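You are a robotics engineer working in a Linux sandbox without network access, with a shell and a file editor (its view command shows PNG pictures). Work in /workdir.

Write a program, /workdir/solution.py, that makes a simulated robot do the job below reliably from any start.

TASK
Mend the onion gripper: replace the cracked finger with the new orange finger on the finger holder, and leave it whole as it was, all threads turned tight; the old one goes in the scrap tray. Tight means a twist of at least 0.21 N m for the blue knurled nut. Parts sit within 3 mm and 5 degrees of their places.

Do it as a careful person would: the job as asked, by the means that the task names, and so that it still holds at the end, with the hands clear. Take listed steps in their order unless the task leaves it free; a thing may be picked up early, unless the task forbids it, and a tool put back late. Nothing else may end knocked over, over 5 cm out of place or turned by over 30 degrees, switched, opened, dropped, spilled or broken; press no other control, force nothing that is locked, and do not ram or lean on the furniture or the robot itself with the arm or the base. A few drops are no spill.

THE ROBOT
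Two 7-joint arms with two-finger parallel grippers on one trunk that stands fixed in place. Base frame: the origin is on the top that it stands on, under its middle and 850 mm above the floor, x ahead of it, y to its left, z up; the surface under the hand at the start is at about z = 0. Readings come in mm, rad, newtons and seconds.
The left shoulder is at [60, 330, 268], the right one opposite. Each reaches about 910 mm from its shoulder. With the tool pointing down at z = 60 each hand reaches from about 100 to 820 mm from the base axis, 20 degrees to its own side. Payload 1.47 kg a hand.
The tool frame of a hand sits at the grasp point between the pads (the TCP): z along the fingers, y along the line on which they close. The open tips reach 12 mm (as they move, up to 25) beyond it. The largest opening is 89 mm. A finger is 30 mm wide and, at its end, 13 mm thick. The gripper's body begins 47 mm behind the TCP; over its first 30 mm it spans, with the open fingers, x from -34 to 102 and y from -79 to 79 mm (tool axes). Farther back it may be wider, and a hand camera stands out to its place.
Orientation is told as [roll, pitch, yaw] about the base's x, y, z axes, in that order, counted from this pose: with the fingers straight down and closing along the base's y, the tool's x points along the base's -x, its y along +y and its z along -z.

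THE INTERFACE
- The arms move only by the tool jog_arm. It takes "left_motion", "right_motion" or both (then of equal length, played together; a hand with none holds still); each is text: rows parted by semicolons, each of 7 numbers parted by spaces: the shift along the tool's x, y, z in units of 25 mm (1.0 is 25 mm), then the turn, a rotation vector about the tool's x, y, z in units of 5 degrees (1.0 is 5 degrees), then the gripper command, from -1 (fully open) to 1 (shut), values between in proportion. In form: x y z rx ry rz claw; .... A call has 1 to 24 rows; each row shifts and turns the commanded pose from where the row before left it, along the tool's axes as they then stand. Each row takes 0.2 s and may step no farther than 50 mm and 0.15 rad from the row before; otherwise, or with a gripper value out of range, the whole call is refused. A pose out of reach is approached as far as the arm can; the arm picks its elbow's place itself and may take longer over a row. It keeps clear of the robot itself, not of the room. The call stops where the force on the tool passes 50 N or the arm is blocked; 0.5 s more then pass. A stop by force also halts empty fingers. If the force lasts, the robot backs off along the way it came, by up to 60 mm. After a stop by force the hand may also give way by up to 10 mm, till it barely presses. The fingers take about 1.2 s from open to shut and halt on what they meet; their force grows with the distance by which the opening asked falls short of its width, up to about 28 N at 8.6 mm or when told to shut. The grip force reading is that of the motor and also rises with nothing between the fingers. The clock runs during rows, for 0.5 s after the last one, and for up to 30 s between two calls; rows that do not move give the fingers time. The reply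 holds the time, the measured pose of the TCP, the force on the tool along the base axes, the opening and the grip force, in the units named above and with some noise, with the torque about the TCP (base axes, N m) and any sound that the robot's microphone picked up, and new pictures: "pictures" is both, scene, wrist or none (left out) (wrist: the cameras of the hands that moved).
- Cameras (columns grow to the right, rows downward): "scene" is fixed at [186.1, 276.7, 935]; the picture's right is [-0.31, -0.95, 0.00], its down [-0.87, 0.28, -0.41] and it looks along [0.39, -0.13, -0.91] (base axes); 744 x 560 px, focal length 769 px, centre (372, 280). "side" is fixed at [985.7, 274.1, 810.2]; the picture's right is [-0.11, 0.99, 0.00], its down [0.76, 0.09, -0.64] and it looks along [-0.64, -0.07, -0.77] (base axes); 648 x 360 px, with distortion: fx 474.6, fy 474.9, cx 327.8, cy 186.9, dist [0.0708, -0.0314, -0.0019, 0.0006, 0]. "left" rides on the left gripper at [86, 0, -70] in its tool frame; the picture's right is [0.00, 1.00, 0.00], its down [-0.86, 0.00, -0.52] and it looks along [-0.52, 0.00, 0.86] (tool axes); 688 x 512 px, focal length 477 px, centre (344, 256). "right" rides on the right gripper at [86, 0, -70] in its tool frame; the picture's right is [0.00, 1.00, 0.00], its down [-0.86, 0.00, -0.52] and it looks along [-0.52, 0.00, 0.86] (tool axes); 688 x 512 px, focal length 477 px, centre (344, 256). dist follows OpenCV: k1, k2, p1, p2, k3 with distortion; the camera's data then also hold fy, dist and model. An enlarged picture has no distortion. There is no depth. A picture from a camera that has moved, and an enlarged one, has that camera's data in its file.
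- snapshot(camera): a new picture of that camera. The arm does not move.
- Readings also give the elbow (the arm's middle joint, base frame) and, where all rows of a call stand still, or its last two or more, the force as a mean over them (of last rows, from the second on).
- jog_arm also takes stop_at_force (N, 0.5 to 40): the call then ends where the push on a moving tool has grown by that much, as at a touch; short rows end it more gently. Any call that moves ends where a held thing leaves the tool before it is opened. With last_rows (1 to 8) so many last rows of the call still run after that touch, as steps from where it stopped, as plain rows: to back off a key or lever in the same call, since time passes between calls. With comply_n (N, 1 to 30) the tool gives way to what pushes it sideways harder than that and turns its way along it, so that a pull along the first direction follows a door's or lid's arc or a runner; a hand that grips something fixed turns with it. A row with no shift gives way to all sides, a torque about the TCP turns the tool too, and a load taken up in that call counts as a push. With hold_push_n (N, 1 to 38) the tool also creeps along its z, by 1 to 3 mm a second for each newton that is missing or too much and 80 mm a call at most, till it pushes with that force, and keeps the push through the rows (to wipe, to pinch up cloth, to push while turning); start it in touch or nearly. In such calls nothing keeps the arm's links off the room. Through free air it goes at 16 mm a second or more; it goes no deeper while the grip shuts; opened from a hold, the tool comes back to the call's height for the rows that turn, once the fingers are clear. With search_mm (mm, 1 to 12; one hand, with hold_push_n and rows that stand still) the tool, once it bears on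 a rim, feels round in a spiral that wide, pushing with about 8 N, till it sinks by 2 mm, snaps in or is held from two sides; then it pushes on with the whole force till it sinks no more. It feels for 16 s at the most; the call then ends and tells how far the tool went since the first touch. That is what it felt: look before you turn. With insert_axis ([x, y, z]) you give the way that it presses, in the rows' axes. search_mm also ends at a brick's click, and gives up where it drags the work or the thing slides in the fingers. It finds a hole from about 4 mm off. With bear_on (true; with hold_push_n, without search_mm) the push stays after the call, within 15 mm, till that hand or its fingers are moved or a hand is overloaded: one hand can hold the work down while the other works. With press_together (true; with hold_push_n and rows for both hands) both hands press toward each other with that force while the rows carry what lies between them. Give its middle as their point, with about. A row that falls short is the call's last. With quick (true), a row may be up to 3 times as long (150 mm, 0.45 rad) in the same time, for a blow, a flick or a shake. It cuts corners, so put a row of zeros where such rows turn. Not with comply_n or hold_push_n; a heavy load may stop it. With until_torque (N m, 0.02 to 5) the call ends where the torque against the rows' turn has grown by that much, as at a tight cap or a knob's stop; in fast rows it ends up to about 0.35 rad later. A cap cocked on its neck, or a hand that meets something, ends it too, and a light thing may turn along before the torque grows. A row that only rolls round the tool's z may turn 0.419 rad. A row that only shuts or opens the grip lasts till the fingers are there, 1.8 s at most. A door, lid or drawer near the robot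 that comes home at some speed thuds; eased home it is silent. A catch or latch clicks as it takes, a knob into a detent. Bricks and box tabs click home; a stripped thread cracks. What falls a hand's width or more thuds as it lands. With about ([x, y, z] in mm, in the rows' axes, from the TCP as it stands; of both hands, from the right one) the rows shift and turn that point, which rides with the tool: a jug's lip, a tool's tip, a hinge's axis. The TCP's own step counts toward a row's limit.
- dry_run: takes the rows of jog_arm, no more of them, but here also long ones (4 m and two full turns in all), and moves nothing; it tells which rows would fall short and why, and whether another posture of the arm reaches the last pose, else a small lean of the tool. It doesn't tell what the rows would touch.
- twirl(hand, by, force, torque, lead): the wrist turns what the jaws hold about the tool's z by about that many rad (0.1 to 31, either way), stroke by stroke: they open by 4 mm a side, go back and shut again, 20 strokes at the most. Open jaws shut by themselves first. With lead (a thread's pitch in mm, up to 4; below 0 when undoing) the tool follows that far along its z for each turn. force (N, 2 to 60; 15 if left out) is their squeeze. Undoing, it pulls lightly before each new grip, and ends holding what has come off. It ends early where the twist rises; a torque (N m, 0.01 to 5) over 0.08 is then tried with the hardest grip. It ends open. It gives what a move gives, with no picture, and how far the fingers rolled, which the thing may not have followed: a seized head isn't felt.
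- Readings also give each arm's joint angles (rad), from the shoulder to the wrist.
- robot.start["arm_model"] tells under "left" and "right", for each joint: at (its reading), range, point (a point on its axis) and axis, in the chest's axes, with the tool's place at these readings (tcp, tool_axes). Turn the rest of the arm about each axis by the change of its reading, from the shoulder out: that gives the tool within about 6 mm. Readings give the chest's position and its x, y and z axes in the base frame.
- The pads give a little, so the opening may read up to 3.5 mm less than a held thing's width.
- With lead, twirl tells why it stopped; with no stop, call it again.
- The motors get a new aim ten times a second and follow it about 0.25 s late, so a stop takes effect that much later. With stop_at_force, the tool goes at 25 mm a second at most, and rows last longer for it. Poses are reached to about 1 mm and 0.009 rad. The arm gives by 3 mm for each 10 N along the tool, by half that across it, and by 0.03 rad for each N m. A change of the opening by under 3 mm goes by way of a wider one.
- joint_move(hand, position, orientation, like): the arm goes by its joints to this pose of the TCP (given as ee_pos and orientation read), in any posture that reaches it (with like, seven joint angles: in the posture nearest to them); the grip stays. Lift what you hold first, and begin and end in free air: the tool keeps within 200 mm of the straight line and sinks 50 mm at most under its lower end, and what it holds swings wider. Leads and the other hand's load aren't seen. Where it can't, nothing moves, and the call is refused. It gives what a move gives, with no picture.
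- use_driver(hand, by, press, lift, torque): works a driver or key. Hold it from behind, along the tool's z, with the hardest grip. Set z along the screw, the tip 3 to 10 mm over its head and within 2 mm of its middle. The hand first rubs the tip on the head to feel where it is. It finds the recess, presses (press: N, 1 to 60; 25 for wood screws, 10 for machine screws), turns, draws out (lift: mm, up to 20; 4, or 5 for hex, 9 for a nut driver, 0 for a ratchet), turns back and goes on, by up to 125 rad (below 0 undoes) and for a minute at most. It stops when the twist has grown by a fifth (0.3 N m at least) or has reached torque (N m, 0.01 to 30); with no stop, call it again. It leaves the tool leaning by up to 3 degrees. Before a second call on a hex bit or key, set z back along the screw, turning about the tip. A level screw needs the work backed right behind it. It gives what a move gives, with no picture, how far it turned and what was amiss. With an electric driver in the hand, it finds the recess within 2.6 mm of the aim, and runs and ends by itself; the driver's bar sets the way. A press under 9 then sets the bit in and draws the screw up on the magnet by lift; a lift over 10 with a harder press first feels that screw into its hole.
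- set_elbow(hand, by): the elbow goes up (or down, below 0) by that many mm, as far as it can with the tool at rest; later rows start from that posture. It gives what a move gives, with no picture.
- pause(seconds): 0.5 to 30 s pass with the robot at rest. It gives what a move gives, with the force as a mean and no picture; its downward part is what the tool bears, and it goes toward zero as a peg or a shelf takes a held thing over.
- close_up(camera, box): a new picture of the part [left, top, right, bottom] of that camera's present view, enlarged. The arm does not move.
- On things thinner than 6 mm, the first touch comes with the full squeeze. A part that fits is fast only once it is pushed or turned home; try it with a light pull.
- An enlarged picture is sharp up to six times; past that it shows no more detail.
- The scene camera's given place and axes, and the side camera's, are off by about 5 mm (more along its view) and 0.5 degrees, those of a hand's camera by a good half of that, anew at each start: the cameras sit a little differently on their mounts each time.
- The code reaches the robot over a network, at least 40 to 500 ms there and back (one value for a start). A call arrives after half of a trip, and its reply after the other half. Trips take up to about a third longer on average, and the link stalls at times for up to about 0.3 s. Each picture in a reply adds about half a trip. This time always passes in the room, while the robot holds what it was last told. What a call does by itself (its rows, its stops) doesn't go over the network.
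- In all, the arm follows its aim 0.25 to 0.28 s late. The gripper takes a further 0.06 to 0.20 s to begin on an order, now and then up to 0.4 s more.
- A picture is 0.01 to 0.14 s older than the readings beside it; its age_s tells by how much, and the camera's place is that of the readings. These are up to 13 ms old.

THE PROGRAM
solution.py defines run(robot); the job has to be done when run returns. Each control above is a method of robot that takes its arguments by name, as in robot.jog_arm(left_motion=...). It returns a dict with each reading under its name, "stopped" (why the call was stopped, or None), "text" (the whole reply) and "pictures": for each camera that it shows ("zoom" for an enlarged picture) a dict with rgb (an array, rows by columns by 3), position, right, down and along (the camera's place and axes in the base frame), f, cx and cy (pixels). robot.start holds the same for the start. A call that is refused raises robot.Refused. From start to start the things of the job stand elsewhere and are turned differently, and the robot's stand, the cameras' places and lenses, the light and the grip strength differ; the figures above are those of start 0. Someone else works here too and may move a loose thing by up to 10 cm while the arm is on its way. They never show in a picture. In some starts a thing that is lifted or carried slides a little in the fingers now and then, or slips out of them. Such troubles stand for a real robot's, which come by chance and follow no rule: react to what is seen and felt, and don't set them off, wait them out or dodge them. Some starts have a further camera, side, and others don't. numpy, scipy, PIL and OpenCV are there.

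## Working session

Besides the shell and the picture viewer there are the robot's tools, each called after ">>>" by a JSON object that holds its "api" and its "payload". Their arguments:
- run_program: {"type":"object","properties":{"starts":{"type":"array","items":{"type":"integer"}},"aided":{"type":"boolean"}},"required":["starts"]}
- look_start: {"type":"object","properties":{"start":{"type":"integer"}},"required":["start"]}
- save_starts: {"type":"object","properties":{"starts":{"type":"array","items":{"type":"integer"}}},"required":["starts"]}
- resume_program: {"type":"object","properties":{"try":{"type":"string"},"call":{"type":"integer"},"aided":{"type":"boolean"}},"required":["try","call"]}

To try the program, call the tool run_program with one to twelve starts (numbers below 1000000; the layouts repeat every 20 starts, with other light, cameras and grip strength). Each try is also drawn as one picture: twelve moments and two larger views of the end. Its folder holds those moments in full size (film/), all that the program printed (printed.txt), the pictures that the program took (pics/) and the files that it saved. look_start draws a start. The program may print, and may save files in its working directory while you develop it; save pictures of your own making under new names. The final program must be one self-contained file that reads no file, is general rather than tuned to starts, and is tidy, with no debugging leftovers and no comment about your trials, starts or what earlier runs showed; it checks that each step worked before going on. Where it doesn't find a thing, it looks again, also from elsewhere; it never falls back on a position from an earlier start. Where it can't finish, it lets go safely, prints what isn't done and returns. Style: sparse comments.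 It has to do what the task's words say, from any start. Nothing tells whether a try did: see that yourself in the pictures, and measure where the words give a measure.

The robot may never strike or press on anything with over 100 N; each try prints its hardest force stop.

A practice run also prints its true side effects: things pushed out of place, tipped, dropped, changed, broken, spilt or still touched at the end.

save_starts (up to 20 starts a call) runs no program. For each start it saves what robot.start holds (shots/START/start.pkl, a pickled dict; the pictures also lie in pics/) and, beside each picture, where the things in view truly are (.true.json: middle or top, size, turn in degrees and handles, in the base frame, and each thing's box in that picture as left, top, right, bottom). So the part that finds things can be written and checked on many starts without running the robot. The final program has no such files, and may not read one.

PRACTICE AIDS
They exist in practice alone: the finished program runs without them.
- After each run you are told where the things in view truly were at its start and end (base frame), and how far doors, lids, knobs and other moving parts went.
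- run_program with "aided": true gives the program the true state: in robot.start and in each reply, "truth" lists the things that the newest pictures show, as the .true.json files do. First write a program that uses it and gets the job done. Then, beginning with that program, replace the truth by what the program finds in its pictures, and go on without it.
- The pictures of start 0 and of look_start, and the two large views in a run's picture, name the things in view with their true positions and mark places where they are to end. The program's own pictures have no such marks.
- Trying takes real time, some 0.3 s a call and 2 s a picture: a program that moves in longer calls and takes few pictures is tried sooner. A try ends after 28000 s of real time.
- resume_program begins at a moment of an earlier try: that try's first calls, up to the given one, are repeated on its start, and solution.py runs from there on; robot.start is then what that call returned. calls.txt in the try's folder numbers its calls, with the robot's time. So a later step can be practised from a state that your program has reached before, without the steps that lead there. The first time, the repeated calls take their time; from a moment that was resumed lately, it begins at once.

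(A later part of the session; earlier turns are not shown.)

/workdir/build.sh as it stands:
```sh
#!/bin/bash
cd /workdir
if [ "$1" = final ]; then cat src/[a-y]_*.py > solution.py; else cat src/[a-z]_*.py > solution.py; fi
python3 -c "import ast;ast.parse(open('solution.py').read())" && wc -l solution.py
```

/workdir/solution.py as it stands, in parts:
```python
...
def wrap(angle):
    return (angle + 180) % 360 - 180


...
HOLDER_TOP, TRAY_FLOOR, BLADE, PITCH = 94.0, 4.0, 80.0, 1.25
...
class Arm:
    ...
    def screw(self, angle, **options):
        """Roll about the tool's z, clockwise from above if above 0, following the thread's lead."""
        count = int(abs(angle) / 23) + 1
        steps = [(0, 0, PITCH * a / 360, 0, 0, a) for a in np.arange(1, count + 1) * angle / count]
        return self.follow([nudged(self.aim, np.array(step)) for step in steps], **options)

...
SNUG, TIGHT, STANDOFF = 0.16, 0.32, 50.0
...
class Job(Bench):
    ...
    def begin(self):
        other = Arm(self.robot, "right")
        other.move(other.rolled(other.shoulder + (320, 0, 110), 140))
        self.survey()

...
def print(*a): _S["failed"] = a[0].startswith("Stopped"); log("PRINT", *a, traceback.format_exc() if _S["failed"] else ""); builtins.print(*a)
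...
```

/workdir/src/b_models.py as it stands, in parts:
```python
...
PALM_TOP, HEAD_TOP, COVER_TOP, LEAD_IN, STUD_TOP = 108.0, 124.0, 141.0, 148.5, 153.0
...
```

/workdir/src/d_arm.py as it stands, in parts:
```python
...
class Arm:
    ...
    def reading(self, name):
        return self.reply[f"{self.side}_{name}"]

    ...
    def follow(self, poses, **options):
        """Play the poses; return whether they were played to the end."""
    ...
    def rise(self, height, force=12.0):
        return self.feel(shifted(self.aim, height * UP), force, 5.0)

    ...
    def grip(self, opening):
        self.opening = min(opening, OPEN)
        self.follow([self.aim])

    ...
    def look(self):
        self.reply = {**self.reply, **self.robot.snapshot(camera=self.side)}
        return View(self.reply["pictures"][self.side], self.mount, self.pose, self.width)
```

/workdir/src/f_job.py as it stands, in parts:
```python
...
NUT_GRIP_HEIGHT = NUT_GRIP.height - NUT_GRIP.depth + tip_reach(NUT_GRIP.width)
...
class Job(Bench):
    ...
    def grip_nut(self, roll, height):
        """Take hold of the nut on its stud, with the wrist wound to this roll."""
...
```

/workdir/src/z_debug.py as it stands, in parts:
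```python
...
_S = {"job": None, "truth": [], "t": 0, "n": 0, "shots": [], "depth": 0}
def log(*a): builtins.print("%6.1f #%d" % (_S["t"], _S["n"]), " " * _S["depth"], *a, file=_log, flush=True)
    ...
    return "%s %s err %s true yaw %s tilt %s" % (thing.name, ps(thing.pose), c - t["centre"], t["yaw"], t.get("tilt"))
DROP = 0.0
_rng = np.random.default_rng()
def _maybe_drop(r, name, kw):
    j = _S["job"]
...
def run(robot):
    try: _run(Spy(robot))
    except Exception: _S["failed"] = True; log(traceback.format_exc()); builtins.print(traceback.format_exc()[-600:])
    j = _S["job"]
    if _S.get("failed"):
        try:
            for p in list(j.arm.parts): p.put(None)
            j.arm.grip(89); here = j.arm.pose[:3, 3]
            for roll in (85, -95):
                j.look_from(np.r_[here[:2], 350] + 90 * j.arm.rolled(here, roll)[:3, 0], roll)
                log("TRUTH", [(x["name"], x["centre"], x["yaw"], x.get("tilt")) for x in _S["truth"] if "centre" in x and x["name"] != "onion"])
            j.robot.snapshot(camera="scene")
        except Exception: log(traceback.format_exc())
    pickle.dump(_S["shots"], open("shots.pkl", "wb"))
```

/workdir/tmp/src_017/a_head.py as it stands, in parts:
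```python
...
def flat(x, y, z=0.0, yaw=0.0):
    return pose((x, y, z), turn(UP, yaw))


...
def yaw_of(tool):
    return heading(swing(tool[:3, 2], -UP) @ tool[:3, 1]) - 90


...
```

View /workdir/tmp/spots.png

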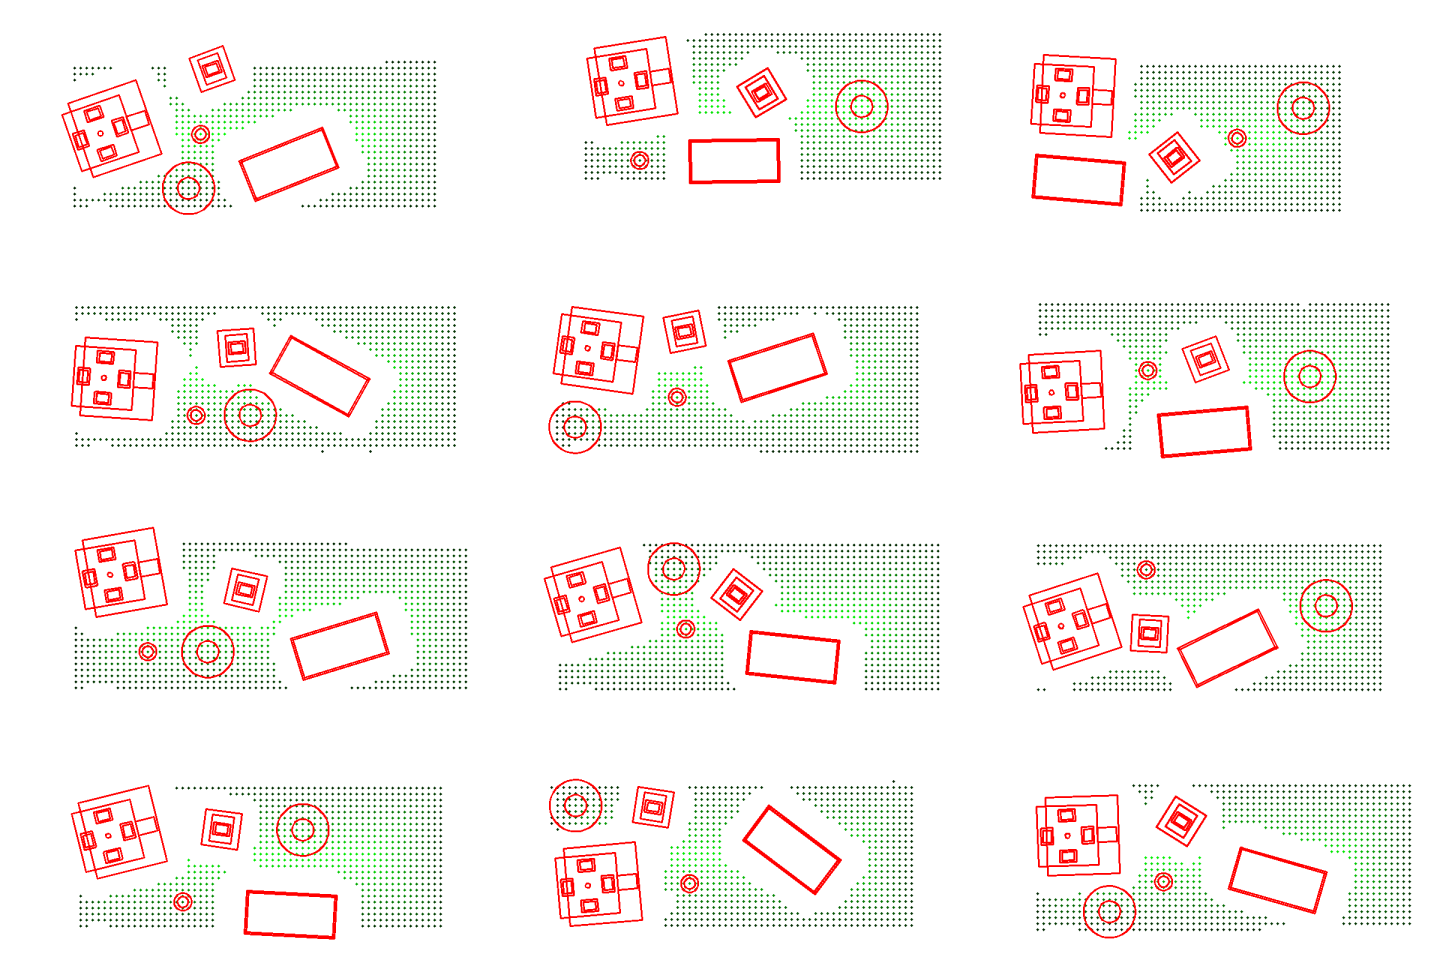

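```bash
cd /workdir && python3 - <<'EOF'
def sub(path, old, new, n=1):
    s=open(path).read(); assert s.count(old)==n, (path, old, s.count(old)); open(path,'w').write(s.replace(old,new))
sub('src/z_debug.py','''    pickle.dump(_S["shots"]''','''    elif TWIST:
        try:
            j.grip_nut(0, COVER_TOP + NUT_GRIP_HEIGHT)
            for way in (1, -1):
                for k in range(16):
                    j.arm.follow([j.arm.aim @ flat(0, 0, 0, 0.4 * way)] * 3); tz = j.arm.reading("ft_torque")[2]
                    if k % 2 or abs(tz) > 0.26: j.arm.look()
                    log("TWIST", way, tz, round(yaw_of(j.arm.pose), 2), [x["yaw"] for x in _S["truth"] if x["name"] in ("blue knurled nut", "onion gripper")])
                    if way > 0 and abs(tz) > 0.26: break
            j.arm.grip(45); j.arm.rise(30)
        except Exception: log(traceback.format_exc())
    pickle.dump(_S["shots"]''')
sub('src/z_debug.py','DROP = 0.0\n','DROP = 0.0\nTWIST = True\n')
EOF
./build.sh
```

```text
1398 solution.py
```

>>> {"api": "run_program", "payload": {"starts": [112,113,114,115,116,117,118,119], "aided": true}}

```text
start 112: the program ran to its end; ended at 732 s after 417 calls; force stops 0; side effects: none; picture: runs/023_start112/film.png
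truly, at the start (base frame, mm): onion gripper middle [568.0, 357.0, 77.0], turned 178.0 degrees; orange finger middle [567.0, 341.0, 76.0], turned 178.0 degrees; orange finger middle [602.0, 374.0, 76.0], turned -92.0 degrees; orange finger middle [534.0, 376.0, 76.0], turned -92.0 degrees; orange finger middle [499.0, 180.0, 62.0], turned 92.0 degrees; round cover middle [568.0, 375.0, 132.0], turned 177.0 degrees; blue knurled nut middle [568.0, 375.0, 149.0], turned 178.0 degrees; cracked finger middle [569.0, 408.0, 76.0], turned 178.0 degrees; grip scrap top [499.0, 53.0, 4.0], turned 99.0 degrees; onion middle [266.0, 496.0, 36.0], turned 0.0 degrees; onion middle [258.0, 417.0, 31.0], turned 0.0 degrees; scrap tray middle [499.0, 53.0, 13.0], turned 99.0 degrees; finger holder middle [499.0, 180.0, 47.0], turned 92.0 degrees; onion middle [124.0, 510.0, 33.0], turned 0.0 degrees; onion middle [250.0, 20.0, 31.0], turned 0.0 degrees
truly, at the end (base frame, mm): onion gripper middle [568.0, 357.0, 77.0], turned 178.0 degrees; orange finger middle [567.0, 341.0, 76.0], turned 178.0 degrees; orange finger middle [602.0, 374.0, 76.0], turned -92.0 degrees; orange finger middle [534.0, 376.0, 76.0], turned -92.0 degrees; orange finger middle [569.0, 409.0, 76.0], turned 179.0 degrees; round cover middle [568.0, 375.0, 132.0], turned 173.0 degrees; blue knurled nut middle [568.0, 375.0, 149.0], turned 77.0 degrees; cracked finger middle [500.0, 61.0, 11.0], turned 9.0 degrees; grip scrap top [499.0, 53.0, 4.0], turned 99.0 degrees; finger holder middle [499.0, 180.0, 47.0], turned 92.0 degrees; onion middle [258.0, 417.0, 31.0], turned 0.0 degrees; onion middle [266.0, 496.0, 36.0], turned 0.0 degrees; onion middle [240.0, -310.0, 36.0], turned 0.0 degrees;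 scrap tray middle [499.0, 53.0, 13.0], turned 99.0 degrees
The onion gripper is mended.

start 113: the program ran to its end; ended at 658 s after 408 calls; force stops 0; side effects: none; picture: runs/023_start113/film.png
truly, at the start (base frame, mm): onion gripper middle [553.0, 306.0, 77.0], turned -175.0 degrees; orange finger middle [554.0, 290.0, 76.0], turned -175.0 degrees; orange finger middle [585.0, 326.0, 76.0], turned -85.0 degrees; orange finger middle [518.0, 321.0, 76.0], turned -85.0 degrees; orange finger middle [477.0, 58.0, 62.0], turned 77.0 degrees; round cover middle [551.0, 323.0, 132.0], turned -175.0 degrees; blue knurled nut middle [552.0, 324.0, 149.0], turned -175.0 degrees; cracked finger middle [549.0, 357.0, 76.0], turned -175.0 degrees; grip scrap top [582.0, -14.0, 4.0], turned 82.0 degrees; onion middle [266.0, 446.0, 36.0], turned 0.0 degrees; onion middle [258.0, 367.0, 31.0], turned 0.0 degrees; finger holder middle [477.0, 58.0, 47.0], turned 77.0 degrees; onion middle [124.0, 460.0, 33.0], turned 0.0 degrees; onion middle [250.0, -30.0, 31.0], turned 0.0 degrees; onion middle [265.0, 824.0, 37.0], turned 0.0 degrees
truly, at the end (base frame, mm): onion gripper middle [553.0, 306.0, 77.0], turned -175.0 degrees; orange finger middle [555.0, 290.0, 76.0], turned -175.0 degrees; orange finger middle [586.0, 326.0, 76.0], turned -85.0 degrees; orange finger middle [549.0, 358.0, 76.0], turned -176.0 degrees; round cover middle [553.0, 323.0, 132.0], turned -172.0 degrees; blue knurled nut middle [552.0, 324.0, 149.0], turned -104.0 degrees; cracked finger middle [585.0, -4.0, 11.0], turned -8.0 degrees; grip scrap top [582.0, -14.0, 4.0], turned 82.0 degrees; finger holder middle [477.0, 58.0, 47.0], turned 77.0 degrees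; onion middle [258.0, 367.0, 31.0], turned 0.0 degrees; onion middle [266.0, 446.0, 36.0], turned 0.0 degrees; onion middle [240.0, -360.0, 36.0], turned 0.0 degrees; scrap tray middle [582.0, -14.0, 13.0], turned 82.0 degrees
The onion gripper is mended.

start 114: the program ran to its end; ended at 713 s after 422 calls; force stops 0; side effects: none; picture: runs/023_start114/film.png
truly, at the start (base frame, mm): onion gripper middle [229.0, 509.0, 77.0], turned -164.0 degrees; orange finger middle [234.0, 493.0, 76.0], turned -164.0 degrees; orange finger middle [257.0, 535.0, 76.0], turned -74.0 degrees; orange finger middle [192.0, 516.0, 76.0], turned -74.0 degrees; orange finger middle [285.0, 275.0, 62.0], turned 114.0 degrees; round cover middle [224.0, 526.0, 132.0], turned -165.0 degrees; blue knurled nut middle [225.0, 526.0, 149.0], turned -164.0 degrees; cracked finger middle [215.0, 558.0, 76.0], turned -164.0 degrees; grip scrap top [383.0, 272.0, 4.0], turned 86.0 degrees; finger holder middle [285.0, 275.0, 47.0], turned 114.0 degrees; scrap tray middle [383.0, 272.0, 13.0], turned 86.0 degrees
truly, at the end (base frame, mm): onion gripper middle [230.0, 509.0, 77.0], turned -164.0 degrees; orange finger middle [234.0, 493.0, 76.0], turned -164.0 degrees; orange finger middle [258.0, 535.0, 76.0], turned -74.0 degrees; orange finger middle [192.0, 517.0, 76.0], turned -74.0 degrees; orange finger middle [216.0, 559.0, 76.0], turned -164.0 degrees; round cover middle [225.0, 527.0, 132.0], turned -171.0 degrees; blue knurled nut middle [225.0, 526.0, 149.0], turned -151.0 degrees; cracked finger middle [387.0, 272.0, 11.0], turned -5.0 degrees; grip scrap top [383.0, 272.0, 4.0], turned 86.0 degrees; onion middle [8.0, 567.0, 31.0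], turned 0.0 degrees; onion middle [16.0, 646.0, 36.0], turned 0.0 degrees; finger holder middle [285.0, 275.0, 47.0], turned 114.0 degrees; scrap tray middle [383.0, 272.0, 13.0], turned 86.0 degrees; onion middle [-126.0, 660.0, 33.0], turned 0.0 degrees
Looking again: the cover slipped out of the jaws.
The onion gripper is mended.

start 115: the program ran to its end; ended at 821 s after 433 calls; force stops 0; side effects: none; picture: runs/023_start115/film.png
truly, at the start (base frame, mm): onion gripper middle [558.0, 349.0, 77.0], turned -178.0 degrees; orange finger middle [559.0, 333.0, 76.0], turned -178.0 degrees; orange finger middle [592.0, 368.0, 76.0], turned -88.0 degrees; orange finger middle [524.0, 365.0, 76.0], turned -88.0 degrees; orange finger middle [436.0, 257.0, 62.0], turned 88.0 degrees; round cover middle [557.0, 367.0, 132.0], turned -178.0 degrees; blue knurled nut middle [558.0, 367.0, 149.0], turned -178.0 degrees; cracked finger middle [556.0, 400.0, 76.0], turned -178.0 degrees; grip scrap top [512.0, 110.0, 4.0], turned -6.0 degrees; scrap tray middle [512.0, 110.0, 13.0], turned -6.0 degrees; onion middle [250.0, 20.0, 31.0], turned 0.0 degrees; finger holder middle [436.0, 257.0, 47.0], turned 88.0 degrees; onion middle [266.0, 496.0, 36.0], turned 0.0 degrees; onion middle [258.0, 417.0, 31.0], turned 0.0 degrees
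truly, at the end (base frame, mm): onion gripper middle [558.0, 349.0, 77.0], turned -178.0 degrees; orange finger middle [559.0, 332.0, 76.0], turned -178.0 degrees; orange finger middle [592.0, 368.0, 76.0], turned -88.0 degrees; orange finger middle [524.0, 365.0, 76.0], turned -88.0 degrees; orange finger middle [557.0, 401.0, 76.0], turned -178.0 degrees; round cover middle [558.0, 367.0, 132.0], turned -178.0 degrees; blue knurled nut middle [558.0, 367.0, 149.0], turned 79.0 degrees; cracked finger middle [510.0, 109.0, 11.0], turned 84.0 degrees; grip scrap top [512.0, 110.0, 4.0], turned -6.0 degrees; finger holder middle [436.0, 257.0, 47.0], turned 88.0 degrees; scrap tray middle [512.0, 110.0, 13.0], turned -6.0 degrees; onion middle [258.0, 417.0, 31.0], turned 0.0 degrees; onion middle [266.0, 496.0, 36.0], turned 0.0 degrees; onion middle [240.0, -310.0, 36.0], turned 0.0 degrees
The onion gripper is mended.

start 116: the program ran to its end; ended at 754 s after 416 calls; force stops 0; side effects: none; picture: runs/023_start116/film.png
truly, at the start (base frame, mm): onion gripper middle [497.0, 342.0, 77.0], turned 179.0 degrees; orange finger middle [497.0, 325.0, 76.0], turned 179.0 degrees; orange finger middle [531.0, 359.0, 76.0], turned -90.0 degrees; orange finger middle [463.0, 359.0, 76.0], turned -91.0 degrees; orange finger middle [525.0, 116.0, 62.0], turned 121.0 degrees; round cover middle [497.0, 359.0, 132.0], turned 179.0 degrees; blue knurled nut middle [497.0, 359.0, 149.0], turned 179.0 degrees; cracked finger middle [497.0, 393.0, 76.0], turned 179.0 degrees; grip scrap top [643.0, 70.0, 4.0], turned 89.0 degrees; finger holder middle [525.0, 116.0, 47.0], turned 121.0 degrees; onion middle [266.0, 496.0, 36.0], turned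 0.0 degrees; onion middle [250.0, 20.0, 31.0], turned 0.0 degrees; onion middle [258.0, 417.0, 31.0], turned 0.0 degrees; scrap tray middle [643.0, 70.0, 13.0], turned 89.0 degrees; onion middle [124.0, 510.0, 33.0], turned 0.0 degrees
truly, at the end (base frame, mm): onion gripper middle [497.0, 342.0, 77.0], turned 180.0 degrees; orange finger middle [496.0, 326.0, 76.0], turned 180.0 degrees; orange finger middle [531.0, 360.0, 76.0], turned -90.0 degrees; orange finger middle [497.0, 394.0, 76.0], turned 180.0 degrees; round cover middle [497.0, 359.0, 132.0], turned 169.0 degrees; blue knurled nut middle [497.0, 360.0, 149.0], turned -157.0 degrees; cracked finger middle [644.0, 79.0, 11.0], turned -1.0 degrees; grip scrap top [643.0, 70.0, 4.0], turned 89.0 degrees; onion middle [258.0, 417.0, 31.0], turned 0.0 degrees; finger holder middle [525.0, 116.0, 47.0], turned 121.0 degrees; onion middle [266.0, 496.0, 36.0], turned 0.0 degrees; onion middle [240.0, -310.0, 36.0], turned 0.0 degrees; scrap tray middle [643.0, 70.0, 13.0], turned 89.0 degrees; onion middle [124.0, 510.0, 33.0], turned 0.0 degrees
The onion gripper is mended.

start 117: the program ran to its end; ended at 692 s after 399 calls; force stops 0; side effects: none; picture: runs/023_start117/film.png
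truly, at the start (base frame, mm): onion gripper middle [584.0, 300.0, 77.0], turned 177.0 degrees; orange finger middle [583.0, 283.0, 76.0], turned 177.0 degrees; orange finger middle [619.0, 315.0, 76.0], turned -93.0 degrees; orange finger middle [551.0, 319.0, 76.0], turned -93.0 degrees; orange finger middle [525.0, 102.0, 62.0], turned 102.0 degrees; round cover middle [585.0, 317.0, 132.0], turned 177.0 degrees; blue knurled nut middle [585.0, 317.0, 149.0], turned 177.0 degrees; cracked finger middle [587.0, 351.0, 76.0], turned 177.0 degrees; grip scrap top [629.0, 126.0, 4.0], turned 88.0 degrees; finger holder middle [525.0, 102.0, 47.0], turned 102.0 degrees; onion middle [266.0, 446.0, 36.0], turned 0.0 degrees; onion middle [258.0, 367.0, 31.0], turned 0.0 degrees; onion middle [250.0, -30.0, 31.0], turned 0.0 degrees; scrap tray middle [629.0, 126.0, 13.0], turned 88.0 degrees; onion middle [124.0, 460.0, 33.0], turned 0.0 degrees
truly, at the end (base frame, mm): onion gripper middle [584.0, 300.0, 77.0], turned 177.0 degrees; orange finger middle [583.0, 283.0, 76.0], turned 177.0 degrees; orange finger middle [619.0, 315.0, 76.0], turned -93.0 degrees; orange finger middle [551.0, 319.0, 76.0], turned -93.0 degrees; orange finger middle [587.0, 352.0, 76.0], turned 177.0 degrees; round cover middle [586.0, 318.0, 132.0], turned 177.0 degrees; blue knurled nut middle [585.0, 317.0, 149.0], turned -39.0 degrees; cracked finger middle [627.0, 122.0, 11.0], turned 178.0 degrees; grip scrap top [629.0, 126.0, 4.0], turned 88.0 degrees; scrap tray middle [629.0, 126.0, 13.0], turned 88.0 degrees; finger holder middle [525.0, 102.0, 47.0], turned 102.0 degrees; onion middle [258.0, 367.0, 31.0], turned 0.0 degrees; onion middle [240.0, -360.0, 36.0], turned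 0.0 degrees; onion middle [266.0, 446.0, 36.0], turned 0.0 degrees
The onion gripper is mended.

start 118: the program ran to its end; ended at 685 s after 436 calls; force stops 0; side effects: none; picture: runs/023_start118/film.png
truly, at the start (base frame, mm): onion gripper middle [449.0, 347.0, 77.0], turned -173.0 degrees; orange finger middle [451.0, 330.0, 76.0], turned -173.0 degrees; orange finger middle [480.0, 368.0, 76.0], turned -83.0 degrees; orange finger middle [413.0, 360.0, 76.0], turned -83.0 degrees; orange finger middle [479.0, 104.0, 62.0], turned 100.0 degrees; round cover middle [446.0, 364.0, 132.0], turned -173.0 degrees; blue knurled nut middle [446.0, 364.0, 149.0], turned -173.0 degrees; cracked finger middle [442.0, 398.0, 76.0], turned -173.0 degrees; grip scrap top [574.0, 114.0, 4.0], turned 85.0 degrees; finger holder middle [479.0, 104.0, 47.0], turned 100.0 degrees; onion middle [200.0, 20.0, 31.0], turned 0.0 degrees; onion middle [208.0, 417.0, 31.0], turned 0.0 degrees; onion middle [216.0, 496.0, 36.0], turned 0.0 degrees; scrap tray middle [574.0, 114.0, 13.0], turned 85.0 degrees; onion middle [74.0, 510.0, 33.0], turned 0.0 degrees
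truly, at the end (base frame, mm): onion gripper middle [449.0, 347.0, 77.0], turned -173.0 degrees; orange finger middle [451.0, 331.0, 76.0], turned -173.0 degrees; orange finger middle [480.0, 369.0, 76.0], turned -83.0 degrees; orange finger middle [413.0, 361.0, 76.0], turned -83.0 degrees; orange finger middle [443.0, 399.0, 76.0], turned -173.0 degrees; round cover middle [447.0, 365.0, 132.0], turned -173.0 degrees; blue knurled nut middle [446.0, 365.0, 149.0], turned -93.0 degrees; cracked finger middle [575.0, 121.0, 11.0], turned -6.0 degrees; grip scrap top [574.0, 114.0, 4.0], turned 85.0 degrees; onion middle [208.0, 417.0, 31.0], turned 0.0 degrees; onion middle [216.0, 496.0, 36.0], turned 0.0 degrees; finger holder middle [479.0, 104.0, 47.0], turned 100.0 degrees; scrap tray middle [574.0, 114.0, 13.0], turned 85.0 degrees; onion middle [190.0, -310.0, 36.0], turned 0.0 degrees; onion middle [74.0, 510.0, 33.0], turned 0.0 degrees
The onion gripper is mended.

start 119: the program ran to its end; ended at 659 s after 415 calls; force stops 0; side effects: none; picture: runs/023_start119/film.png
truly, at the start (base frame, mm): onion gripper middle [422.0, 357.0, 77.0], turned -169.0 degrees; orange finger middle [425.0, 341.0, 76.0], turned -169.0 degrees; orange finger middle [452.0, 381.0, 76.0], turned -79.0 degrees; orange finger middle [385.0, 368.0, 76.0], turned -79.0 degrees; orange finger middle [449.0, 221.0, 62.0], turned 104.0 degrees; round cover middle [418.0, 375.0, 132.0], turned -170.0 degrees; blue knurled nut middle [418.0, 375.0, 149.0], turned -169.0 degrees; cracked finger middle [412.0, 408.0, 76.0], turned -169.0 degrees; grip scrap top [561.0, 5.0, 4.0], turned 119.0 degrees; onion middle [200.0, 20.0, 31.0], turned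 0.0 degrees; onion middle [216.0, 496.0, 36.0], turned 0.0 degrees; onion middle [208.0, 417.0, 31.0], turned 0.0 degrees; finger holder middle [449.0, 221.0, 47.0], turned 104.0 degrees
truly, at the end (base frame, mm): onion gripper middle [419.0, 358.0, 77.0], turned -167.0 degrees; orange finger middle [423.0, 342.0, 76.0], turned -167.0 degrees; orange finger middle [449.0, 383.0, 76.0], turned -77.0 degrees; orange finger middle [408.0, 408.0, 76.0], turned -168.0 degrees; round cover middle [416.0, 376.0, 132.0], turned -167.0 degrees; blue knurled nut middle [415.0, 376.0, 149.0], turned -65.0 degrees; cracked finger middle [558.0, 7.0, 11.0], turned 29.0 degrees; grip scrap top [561.0, 5.0, 4.0], turned 119.0 degrees; finger holder middle [449.0, 221.0, 47.0], turned 104.0 degrees; onion middle [208.0, 417.0, 31.0], turned 0.0 degrees; onion middle [216.0, 496.0, 36.0], turned 0.0 degrees; onion middle [190.0, -310.0, 36.0], turned 0.0 degrees; onion middle [74.0, 510.0, 33.0], turned 0.0 degrees; scrap tray middle [561.0, 5.0, 13.0], turned 119.0 degrees; onion middle [200.0, 20.0, 31.0], turned 0.0 degrees
The onion gripper is mended.
```

```bash
cd /workdir && for s in 112 115 118; do echo "== $s"; grep TWIST runs/023_start$s/log.txt | sed -e 's/  */ /g' | cut -d' ' -f4- | sed 's/TWIST //' | paste - - - - | cut -c1-200; done; grep -c "search_mm" runs/023_start*/log.txt; grep -h "search_mm" runs/023_start*/log.txt | sed -e 's/  */ /g' | cut -c1-330
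```

```text
== 112
1 0.0 -174.01 [178.0, 71.0]	1 0.03 -174.29 [178.0, 71.0]	1 0.18 -174.69 [178.0, 71.0]	1 -0.01 -175.1 [178.0, 71.0]
1 0.16 -175.78 [178.0, 71.0]	1 0.14 -176.18 [178.0, 71.0]	1 0.13 -176.59 [178.0, 71.0]	1 0.0 -176.99 [178.0, 71.0]
1 0.04 -177.1 [178.0, 71.0]	1 0.02 -177.5 [178.0, 71.0]	1 0.01 -178.02 [178.0, 71.0]	1 0.1 -178.42 [178.0, 71.0]
1 0.01 -178.99 [178.0, 71.0]	1 0.07 -179.51 [178.0, 71.0]	1 -0.04 -179.62 [178.0, 71.0]	1 0.02 -180.09 [178.0, 71.0]
-1 -0.08 -180.21 [178.0, 71.0]	-1 -0.15 -180.02 [178.0, 72.0]	-1 -0.25 -179.62 [178.0, 72.0]	-1 -0.22 -178.88 [178.0, 73.0]
-1 -0.12 -178.71 [178.0, 73.0]	-1 -0.11 -178.42 [178.0, 73.0]	-1 -0.21 -178.02 [178.0, 73.0]	-1 -0.23 -177.27 [178.0, 74.0]
-1 -0.14 -176.99 [178.0, 74.0]	-1 -0.22 -176.7 [178.0, 75.0]	-1 -0.21 -176.3 [178.0, 75.0]	-1 -0.27 -176.01 [178.0, 76.0]
-1 -0.18 -175.61 [178.0, 76.0]	-1 -0.2 -175.32 [178.0, 76.0]	-1 -0.27 -174.81 [178.0, 77.0]	-1 -0.14 -174.41 [178.0, 77.0]
== 115
1 -0.03 -175.67 [-178.0, 76.0]	1 0.01 -175.78 [-178.0, 76.0]	1 0.05 -176.13 [-178.0, 76.0]	1 0.09 -176.41 [-178.0, 76.0]
1 0.06 -176.81 [-178.0, 76.0]	1 0.18 -177.1 [-178.0, 76.0]	1 0.21 -177.39 [-178.0, 76.0]	1 0.2 -178.08 [-178.0, 75.0]
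1 0.14 -178.3 [-178.0, 75.0]	1 0.09 -178.59 [-178.0, 75.0]	1 0.18 -178.88 [-178.0, 75.0]	1 0.25 -179.51 [-178.0, 75.0]
1 0.21 -179.91 [-178.0, 75.0]	1 0.16 -180.09 [-178.0, 74.0]	1 0.36 -180.72 [-178.0, 74.0]	-1 0.0 -180.89 [-178.0, 74.0]
-1 -0.21 -180.72 [-178.0, 74.0]	-1 -0.08 -180.32 [-178.0, 74.0]	-1 -0.17 -179.98 [-178.0, 75.0]	-1 -0.13 -179.68 [-178.0, 75.0]
-1 -0.3 -178.88 [-178.0, 76.0]	-1 -0.04 -178.71 [-178.0, 76.0]	-1 -0.11 -178.42 [-178.0, 76.0]	-1 -0.21 -178.13 [-178.0, 76.0]
-1 -0.22 -177.73 [-178.0, 77.0]	-1 -0.19 -177.22 [-178.0, 77.0]	-1 -0.3 -176.93 [-178.0, 78.0]	-1 -0.27 -176.41 [-178.0, 78.0]
-1 -0.09 -176.01 [-178.0, 78.0]	-1 -0.18 -175.61 [-178.0, 78.0]	-1 -0.24 -175.33 [-178.0, 79.0]	
== 118
1 0.18 -213.5 [-173.0, -94.0]	1 0.2 -213.78 [-173.0, -94.0]	1 0.2 -214.41 [-173.0, -94.0]	1 0.22 -214.58 [-173.0, -94.0]
1 0.21 -214.93 [-173.0, -94.0]	1 0.19 -215.21 [-173.0, -95.0]	1 0.18 -215.9 [-173.0, -95.0]	1 0.19 -216.19 [-173.0, -95.0]
1 0.19 -216.59 [-173.0, -95.0]	1 0.14 -216.7 [-173.0, -95.0]	1 0.2 -217.51 [-173.0, -95.0]	1 0.18 -217.79 [-173.0, -95.0]
1 0.16 -218.08 [-173.0, -95.0]	1 0.19 -218.48 [-173.0, -95.0]	1 0.16 -218.88 [-173.0, -95.0]	1 0.17 -219.4 [-173.0, -95.0]
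-1 0.14 -219.51 [-173.0, -95.0]	-1 -0.16 -219.4 [-173.0, -95.0]	-1 -0.2 -218.88 [-173.0, -95.0]	-1 -0.09 -218.71 [-173.0, -95.0]
-1 -0.21 -218.19 [-173.0, -95.0]	-1 -0.15 -218.02 [-173.0, -94.0]	-1 -0.22 -217.39 [-173.0, -94.0]	-1 -0.14 -217.22 [-173.0, -94.0]
-1 -0.25 -216.7 [-173.0, -94.0]	-1 -0.19 -216.13 [-173.0, -94.0]	-1 -0.14 -215.9 [-173.0, -94.0]	-1 -0.25 -215.33 [-173.0, -93.0]
-1 -0.23 -214.98 [-173.0, -93.0]	-1 -0.1 -214.81 [-173.0, -93.0]	-1 -0.22 -214.18 [-173.0, -93.0]	-1 -0.08 -214.01 [-173.0, -93.0]
runs/023_start112/log.txt:0
runs/023_start113/log.txt:1
runs/023_start114/log.txt:1
runs/023_start115/log.txt:1
runs/023_start116/log.txt:1
runs/023_start117/log.txt:0
runs/023_start118/log.txt:1
runs/023_start119/log.txt:1
 415.6 #238 . jog_a l {'hold_push_n': 5, 'search_mm': 3} [552.1, 322.6, 154.4] [ 0.8 0.7 -86.4] F [0.4, -0.1, 0.8] Tz -0.02 w 35.4 j6 0.9 j7 1.653 el 548 ['the left tool went since the first touch: [-0.1, -0.6, -17.3]', 'stopped in row 3 (left hand): it sank and bears again, or is held from two sides; cp is now the measured one'
 463.6 #253 . jog_a l {'hold_push_n': 5, 'search_mm': 3} [225.1, 524.7, 156.3] [ 0.5 1.1 -74.1] F [0.7, 0.0, 0.1] Tz -0.01 w 35.6 j6 1.0 j7 1.157 el 517 ['the left tool went since the first touch: [1.5, 0.4, -28.6]', 'stopped in row 3 (left hand): it sank and bears again, or is held from two sides; cp is now the measured one']
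 512.9 #249 . jog_a l {'hold_push_n': 5, 'search_mm': 3} [557.4, 365.7, 155.6] [ 1.4 1.2 -87.8] F [-0.8, -0.1, 0.1] Tz 0.01 w 36.0 j6 0.9 j7 1.585 el 551 ['the left tool went since the first touch: [-0.5, -0.2, -17.3]', 'stopped in row 3 (left hand): it sank and bears again, or is held from two sides; cp is now the measured one'
 448.7 #232 . jog_a l {'hold_push_n': 5, 'search_mm': 3} [497.2, 359.0, 155.1] [ 0.3 0.5 -89.7] F [0.0, -0.5, 0.8] Tz -0.02 w 35.4 j6 1.1 j7 0.948 el 502 ['the left tool went since the first touch: [-0.2, -0.6, -17.3]', 'stopped in row 3 (left hand): it sank and bears again, or is held from two sides; cp is now the measured one'
 432.7 #251 . jog_a l {'hold_push_n': 5, 'search_mm': 3} [446.3, 364.0, 156.7] [ 1.8 1.8 -82.7] F [-1.1, 0.1, -0.1] Tz 0.01 w 35.9 j6 1.0 j7 2.176 el 518 ['the left tool went since the first touch: [-0.6, -0.1, -17.3]', 'stopped in row 3 (left hand): it sank and bears again, or is held from two sides; cp is now the measured one'
 402.6 #231 . jog_a l {'hold_push_n': 5, 'search_mm': 3} [416.1, 373.7, 155.3] [ 0.8 0.7 -77.4] F [0.0, 0.6, 0.0] Tz 0.02 w 35.9 j6 0.9 j7 1.957 el 557 ['the left tool went since the first touch: [-0.3, -0.1, -17.2]', 'stopped in row 3 (left hand): it sank and bears again, or is held from two sides; cp is now the measured one']
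```

```bash
cd /workdir && grep "refit.*onion gripper" runs/023_start119/log.txt | sed -e 's/  */ /g' | awk '{split($9,a,"["); x=a[2]+0; y=$10+0; if ((x-px)^2+(y-py)^2>1.2) print; px=x; py=y}' | cut -c1-150; grep -v " \. " runs/023_start114/log.txt | grep -A12 "PRINT Look" | sed -e 's/  */ /g' | cut -c1-170
```

```text
 59.3 #21 refit share 0.77 True onion gripper [417.7 374.0 0.0 y101 l0.0] err [-0.9 -0.1 -0.5] true yaw -169.0 tilt 0
 148.6 #83 refit share 0.86 True onion gripper [416.6 374.6 0.0 y102 l0.0] err [ 0.2 -0.6 -0.5] true yaw -168.0 tilt 0
 161.9 #92 refit share 0.85 True onion gripper [415.4 374.8 0.0 y103 l0.0] err [ 0.3 -0.3 -0.5] true yaw -167.0 tilt 0
 404.4 #222 PRINT Looking again: the cover slipped out of the jaws. 
 406.1 #223 > find cover
 411.8 #227 measure share 0.96 True cover [296.3 86.6 1.3 y90 l1.7] err [ 0.1 -0.5 0.7] true yaw 179.0 tilt 0
 411.8 #227 > pick cover
 422.8 #232 refit share 1.00 True cover [296.2 86.8 1.3 y90 l1.7] err [ 0. -0.3 0.7] true yaw 179.0 tilt 0
 432.4 #237 > fit_in
 432.4 #237 > line_up
 432.4 #238 check_hold share 0.88 held [-0.8 -0.1 -32.0 y180 l1.6] cover [294.4 84.8 53.5 y90 l0.2] err [ 0.3 -0.2 -0. ] true yaw 179.0 tilt 0
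 432.4 #239 > locate onion gripper
 446.9 #243 refit share 0.88 True onion gripper [225.2 526.5 0.0 y106 l0.0] err [ 0.1 0.6 -0.5] true yaw -164.0 tilt 0
 451.3 #246 refit share 0.82 True onion gripper [224.7 527.0 0.0 y105 l0.0] err [-0.7 1.1 -0.5] true yaw -164.0 tilt 0
 451.3 #247 check_hold share 0.90 held [-0.9 0.2 -32.2 y180 l1.2] cover [224.4 525.2 168.0 y106 l0.6] err [0.4 0.1 0.5] true yaw -170.0 tilt 0
 451.3 #247 refit share 0.77 True onion gripper [224.6 526.9 0.0 y105 l0.0] err [-0.8 1. -0.5] true yaw -164.0 tilt 0
```

```bash
cd /workdir && cat src/[a-y]_*.py > solution.py && cat >> solution.py <<'EOF'

def run(robot):
    job = Job(robot); arm = job.arm
    job.begin()
    def yaw():
        arm.look(); t = {x["name"]: x for x in arm.reply["truth"]}
        return wrap(t["blue knurled nut"]["yaw"] - t["onion gripper"]["yaw"]), t["blue knurled nut"]["centre"][2]
    def extra(r): return [l[:70] for l in r["text"].split("\n") if not l.startswith(("left_", "right_", "t:", "chest", "left joints", "right joints"))]
    def breakaway(tag):
        out = []
        for limit in (0.15, 0.2, 0.24, 0.28, 0.32, 0.36, 0.42, 0.5):
            job.grip_nut(-60, COVER_TOP + NUT_GRIP_HEIGHT)
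            free = arm.follow([arm.aim @ flat(0, 0, 0, -0.6 * k) for k in range(1, 17)], until_torque=limit)
            tz = arm.reading("ft_torque")[2]
            arm.grip(42); out.append((limit, not free, tz, yaw()[0]))
            if free: break
        print(tag, out)
    def twirl(torque):
        job.grip_nut(60, COVER_TOP + NUT_GRIP_HEIGHT)
        arm.reply = r = robot.twirl(hand=arm.side, by=3, force=30, torque=torque, lead=PITCH)
        arm.aim, arm.opening = arm.pose, arm.width
        arm.grip(42); print("twirl", torque, yaw(), extra(r))
    job.grip_nut(-60, COVER_TOP + NUT_GRIP_HEIGHT); print("start", yaw(), arm.reading("gripper_force"))
    breakaway("factory")
    job.grip_nut(-100, COVER_TOP + NUT_GRIP_HEIGHT); arm.screw(-200); arm.grip(42); print("undone", yaw())
    job.grip_nut(155, COVER_TOP + NUT_GRIP_HEIGHT + 1.5); print(arm.screw(310, until_torque=SNUG)); arm.grip(42); print("snug", yaw())
    twirl(TIGHT)
    breakaway("mine")
    for torque in (0.32, 0.36, 0.4, 0.45, 0.5, 0.6, 0.7, 0.85, 1.0): twirl(torque)
    breakaway("last")
EOF
```

```text
(no output)
```

>>> {"api": "run_program", "payload": {"starts": [112,115,118], "aided": true}}

```text
start 112: the program ran to its end; ended at 418 s after 230 calls; force stops 0; side effects: none; picture: runs/024_start112/film.png
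truly, at the start (base frame, mm): onion gripper middle [568.0, 357.0, 77.0], turned 178.0 degrees; orange finger middle [567.0, 341.0, 76.0], turned 178.0 degrees; orange finger middle [602.0, 374.0, 76.0], turned -92.0 degrees; orange finger middle [534.0, 376.0, 76.0], turned -92.0 degrees; orange finger middle [499.0, 180.0, 62.0], turned 92.0 degrees; round cover middle [568.0, 375.0, 132.0], turned 177.0 degrees; blue knurled nut middle [568.0, 375.0, 149.0], turned 178.0 degrees; cracked finger middle [569.0, 408.0, 76.0], turned 178.0 degrees; grip scrap top [499.0, 53.0, 4.0], turned 99.0 degrees; onion middle [266.0, 496.0, 36.0], turned 0.0 degrees; onion middle [258.0, 417.0, 31.0], turned 0.0 degrees; scrap tray middle [499.0, 53.0, 13.0], turned 99.0 degrees; finger holder middle [499.0, 180.0, 47.0], turned 92.0 degrees; onion middle [124.0, 510.0, 33.0], turned 0.0 degrees; onion middle [250.0, 20.0, 31.0], turned 0.0 degrees
truly, at the end (base frame, mm): onion gripper middle [568.0, 357.0, 77.0], turned 178.0 degrees; orange finger middle [567.0, 341.0, 76.0], turned 178.0 degrees; orange finger middle [602.0, 374.0, 76.0], turned -92.0 degrees; orange finger middle [534.0, 376.0, 76.0], turned -92.0 degrees; orange finger middle [499.0, 180.0, 62.0], turned 92.0 degrees; round cover middle [568.0, 375.0, 132.0], turned 177.0 degrees; blue knurled nut middle [568.0, 375.0, 149.0], turned 133.0 degrees; cracked finger middle [569.0, 409.0, 76.0], turned 178.0 degrees; grip scrap top [499.0, 53.0, 4.0], turned 99.0 degrees; finger holder middle [499.0, 180.0, 47.0], turned 92.0 degrees; onion middle [258.0, 417.0, 31.0], turned 0.0 degrees; onion middle [266.0, 496.0, 36.0], turned 0.0 degrees; scrap tray middle [499.0, 53.0, 13.0], turned 99.0 degrees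; onion middle [240.0, -310.0, 36.0], turned 0.0 degrees
start (0.0, 149.0) 28.3
factory [(0.15, False, -0.05, 10.0)]
undone (-153.0, 150.0)
False
snug (-25.0, 149.0)
twirl 0.32 (-28.0, 149.0) ['fingers rolled: 0.017', 'strokes: 2', 'stopped: the twist at the wrist rose to the torque asked for']
mine [(0.15, True, 0.23, -28.0), (0.2, True, 0.05, -28.0), (0.24, True, 0.15, -28.0), (0.28, False, -0.11, -27.0)]
twirl 0.32 (-30.0, 149.0) ['fingers rolled: 0.035', 'strokes: 2', 'stopped: the twist at the wrist rose to the torque asked for']
twirl 0.36 (-34.0, 149.0) ['fingers rolled: 0.297', 'strokes: 2', 'stopped: the twist at the wrist rose to the torque asked for']
twirl 0.4 (-39.0, 149.0) ['fingers rolled: 0.367', 'strokes: 2', 'stopped: the twist at the wrist rose to the torque asked for']
twirl 0.45 (-43.0, 149.0) ['fingers rolled: 0.017', 'strokes: 2', 'stopped: the twist at the wrist rose to the torque asked for']
twirl 0.5 (-44.0, 149.0) ['fingers rolled: 1.309', 'strokes: 2', 'stopped: the twist at the wrist rose to the torque asked for']
twirl 0.6 (-45.0, 149.0) ['fingers rolled: 3.002', 'strokes: 2']
twirl 0.7 (-46.0, 149.0) ['fingers rolled: 3.002', 'strokes: 2']
twirl 0.85 (-46.0, 149.0) ['fingers rolled: 3.002', 'strokes: 2']
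twirl 1.0 (-47.0, 149.0) ['fingers rolled: 3.002', 'strokes: 2']
last [(0.15, True, -0.05, -47.0), (0.2, True, 0.03, -47.0), (0.24, True, -0.01, -47.0), (0.28, True, 0.15, -47.0), (0.32, False, -0.2, -45.0)]

start 115: the program ran to its end; ended at 479 s after 266 calls; force stops 0; side effects: none; picture: runs/024_start115/film.png
truly, at the start (base frame, mm): onion gripper middle [558.0, 349.0, 77.0], turned -178.0 degrees; orange finger middle [559.0, 333.0, 76.0], turned -178.0 degrees; orange finger middle [592.0, 368.0, 76.0], turned -88.0 degrees; orange finger middle [524.0, 365.0, 76.0], turned -88.0 degrees; orange finger middle [436.0, 257.0, 62.0], turned 88.0 degrees; round cover middle [557.0, 367.0, 132.0], turned -178.0 degrees; blue knurled nut middle [558.0, 367.0, 149.0], turned -178.0 degrees; cracked finger middle [556.0, 400.0, 76.0], turned -178.0 degrees; grip scrap top [512.0, 110.0, 4.0], turned -6.0 degrees; scrap tray middle [512.0, 110.0, 13.0], turned -6.0 degrees; onion middle [250.0, 20.0, 31.0], turned 0.0 degrees; finger holder middle [436.0, 257.0, 47.0], turned 88.0 degrees; onion middle [266.0, 496.0, 36.0], turned 0.0 degrees; onion middle [258.0, 417.0, 31.0], turned 0.0 degrees
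truly, at the end (base frame, mm): onion gripper middle [558.0, 349.0, 77.0], turned -178.0 degrees; orange finger middle [558.0, 333.0, 76.0], turned -178.0 degrees; orange finger middle [591.0, 368.0, 76.0], turned -88.0 degrees; orange finger middle [524.0, 366.0, 76.0], turned -88.0 degrees; orange finger middle [436.0, 257.0, 62.0], turned 88.0 degrees; round cover middle [557.0, 367.0, 132.0], turned -178.0 degrees; blue knurled nut middle [558.0, 367.0, 149.0], turned 136.0 degrees; cracked finger middle [556.0, 400.0, 76.0], turned -178.0 degrees; grip scrap top [512.0, 110.0, 4.0], turned -6.0 degrees; finger holder middle [436.0, 257.0, 47.0], turned 88.0 degrees; scrap tray middle [512.0, 110.0, 13.0], turned -6.0 degrees; onion middle [258.0, 417.0, 31.0], turned 0.0 degrees; onion middle [266.0, 496.0, 36.0], turned 0.0 degrees; onion middle [240.0, -310.0, 36.0], turned 0.0 degrees
start (0.0, 149.0) 27.8
factory [(0.15, False, -0.11, 9.0)]
undone (-150.0, 150.0)
False
snug (-26.0, 149.0)
twirl 0.32 (-29.0, 149.0) ['fingers rolled: 0.017', 'strokes: 2', 'stopped: the twist at the wrist rose to the torque asked for']
mine [(0.15, True, 0.13, -28.0), (0.2, True, 0.13, -28.0), (0.24, True, 0.07, -27.0), (0.28, True, 0.11, -26.0), (0.32, False, -0.17, -17.0)]
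twirl 0.32 (-31.0, 149.0) ['fingers rolled: 0.017', 'strokes: 2', 'stopped: the twist at the wrist rose to the torque asked for']
twirl 0.36 (-33.0, 149.0) ['fingers rolled: 0.017', 'strokes: 2', 'stopped: the twist at the wrist rose to the torque asked for']
twirl 0.4 (-39.0, 149.0) ['fingers rolled: 0.297', 'strokes: 2', 'stopped: the twist at the wrist rose to the torque asked for']
twirl 0.45 (-41.0, 149.0) ['fingers rolled: 3.002', 'strokes: 2']
twirl 0.5 (-43.0, 149.0) ['fingers rolled: 3.002', 'strokes: 3']
twirl 0.6 (-45.0, 149.0) ['fingers rolled: 3.002', 'strokes: 2']
twirl 0.7 (-46.0, 149.0) ['fingers rolled: 3.002', 'strokes: 2']
twirl 0.85 (-47.0, 149.0) ['fingers rolled: 3.002', 'strokes: 2']
twirl 1.0 (-47.0, 149.0) ['fingers rolled: 3.002', 'strokes: 2']
last [(0.15, True, -0.09, -47.0), (0.2, True, -0.02, -47.0), (0.24, True, 0.08, -47.0), (0.28, True, -0.12, -47.0), (0.32, True, 0.02, -47.0), (0.36, True, -0.08, -47.0), (0.42, True, -0.09, -46.0), (0.5, True, 0.04, -46.0)]

start 118: the program ran to its end; ended at 388 s after 248 calls; force stops 0; side effects: none; picture: runs/024_start118/film.png
truly, at the start (base frame, mm): onion gripper middle [449.0, 347.0, 77.0], turned -173.0 degrees; orange finger middle [451.0, 330.0, 76.0], turned -173.0 degrees; orange finger middle [480.0, 368.0, 76.0], turned -83.0 degrees; orange finger middle [413.0, 360.0, 76.0], turned -83.0 degrees; orange finger middle [479.0, 104.0, 62.0], turned 100.0 degrees; round cover middle [446.0, 364.0, 132.0], turned -173.0 degrees; blue knurled nut middle [446.0, 364.0, 149.0], turned -173.0 degrees; cracked finger middle [442.0, 398.0, 76.0], turned -173.0 degrees; grip scrap top [574.0, 114.0, 4.0], turned 85.0 degrees; finger holder middle [479.0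, 104.0, 47.0], turned 100.0 degrees; onion middle [200.0, 20.0, 31.0], turned 0.0 degrees; onion middle [208.0, 417.0, 31.0], turned 0.0 degrees; onion middle [216.0, 496.0, 36.0], turned 0.0 degrees; scrap tray middle [574.0, 114.0, 13.0], turned 85.0 degrees; onion middle [74.0, 510.0, 33.0], turned 0.0 degrees
truly, at the end (base frame, mm): onion gripper middle [449.0, 347.0, 77.0], turned -173.0 degrees; orange finger middle [450.0, 331.0, 76.0], turned -173.0 degrees; orange finger middle [480.0, 368.0, 76.0], turned -83.0 degrees; orange finger middle [413.0, 360.0, 76.0], turned -83.0 degrees; orange finger middle [479.0, 104.0, 62.0], turned 100.0 degrees; round cover middle [446.0, 364.0, 132.0], turned -173.0 degrees; blue knurled nut middle [446.0, 364.0, 149.0], turned 141.0 degrees; cracked finger middle [442.0, 398.0, 76.0], turned -173.0 degrees; grip scrap top [574.0, 114.0, 4.0], turned 85.0 degrees; onion middle [208.0, 417.0, 31.0], turned 0.0 degrees; finger holder middle [479.0, 104.0, 47.0], turned 100.0 degrees; onion middle [216.0, 496.0, 36.0], turned 0.0 degrees; scrap tray middle [574.0, 114.0, 13.0], turned 85.0 degrees; onion middle [190.0, -310.0, 36.0], turned 0.0 degrees; onion middle [74.0, 510.0, 33.0], turned 0.0 degrees; onion middle [200.0, 20.0, 31.0], turned 0.0 degrees
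start (0.0, 149.0) 28.3
factory [(0.15, False, -0.11, 8.0)]
undone (-151.0, 150.0)
False
snug (-1.0, 149.0)
twirl 0.32 (-30.0, 149.0) ['fingers rolled: 0.471', 'strokes: 2', 'stopped: the twist at the wrist rose to the torque asked for']
mine [(0.15, True, 0.1, -30.0), (0.2, True, 0.18, -30.0), (0.24, False, -0.3, -28.0)]
twirl 0.32 (-31.0, 149.0) ['fingers rolled: 0.367', 'strokes: 2', 'stopped: the twist at the wrist rose to the torque asked for']
twirl 0.36 (-39.0, 149.0) ['fingers rolled: 0.489', 'strokes: 2', 'stopped: the twist at the wrist rose to the torque asked for']
twirl 0.4 (-44.0, 149.0) ['fingers rolled: 0.017', 'strokes: 2', 'stopped: the twist at the wrist rose to the torque asked for']
twirl 0.45 (-44.0, 149.0) ['fingers rolled: 0.175', 'strokes: 2', 'stopped: the twist at the wrist rose to the torque asked for']
twirl 0.5 (-45.0, 149.0) ['fingers rolled: 3.002', 'strokes: 2']
twirl 0.6 (-47.0, 149.0) ['fingers rolled: 3.002', 'strokes: 2']
twirl 0.7 (-48.0, 149.0) ['fingers rolled: 3.002', 'strokes: 2']
twirl 0.85 (-48.0, 149.0) ['fingers rolled: 3.002', 'strokes: 2']
twirl 1.0 (-49.0, 149.0) ['fingers rolled: 3.002', 'strokes: 2']
last [(0.15, True, -0.02, -49.0), (0.2, True, -0.06, -49.0), (0.24, True, 0.08, -49.0), (0.28, True, 0.15, -48.0), (0.32, True, 0.15, -48.0), (0.36, True, 0.12, -48.0), (0.42, True, 0.14, -48.0), (0.5, True, 0.21, -46.0)]
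```

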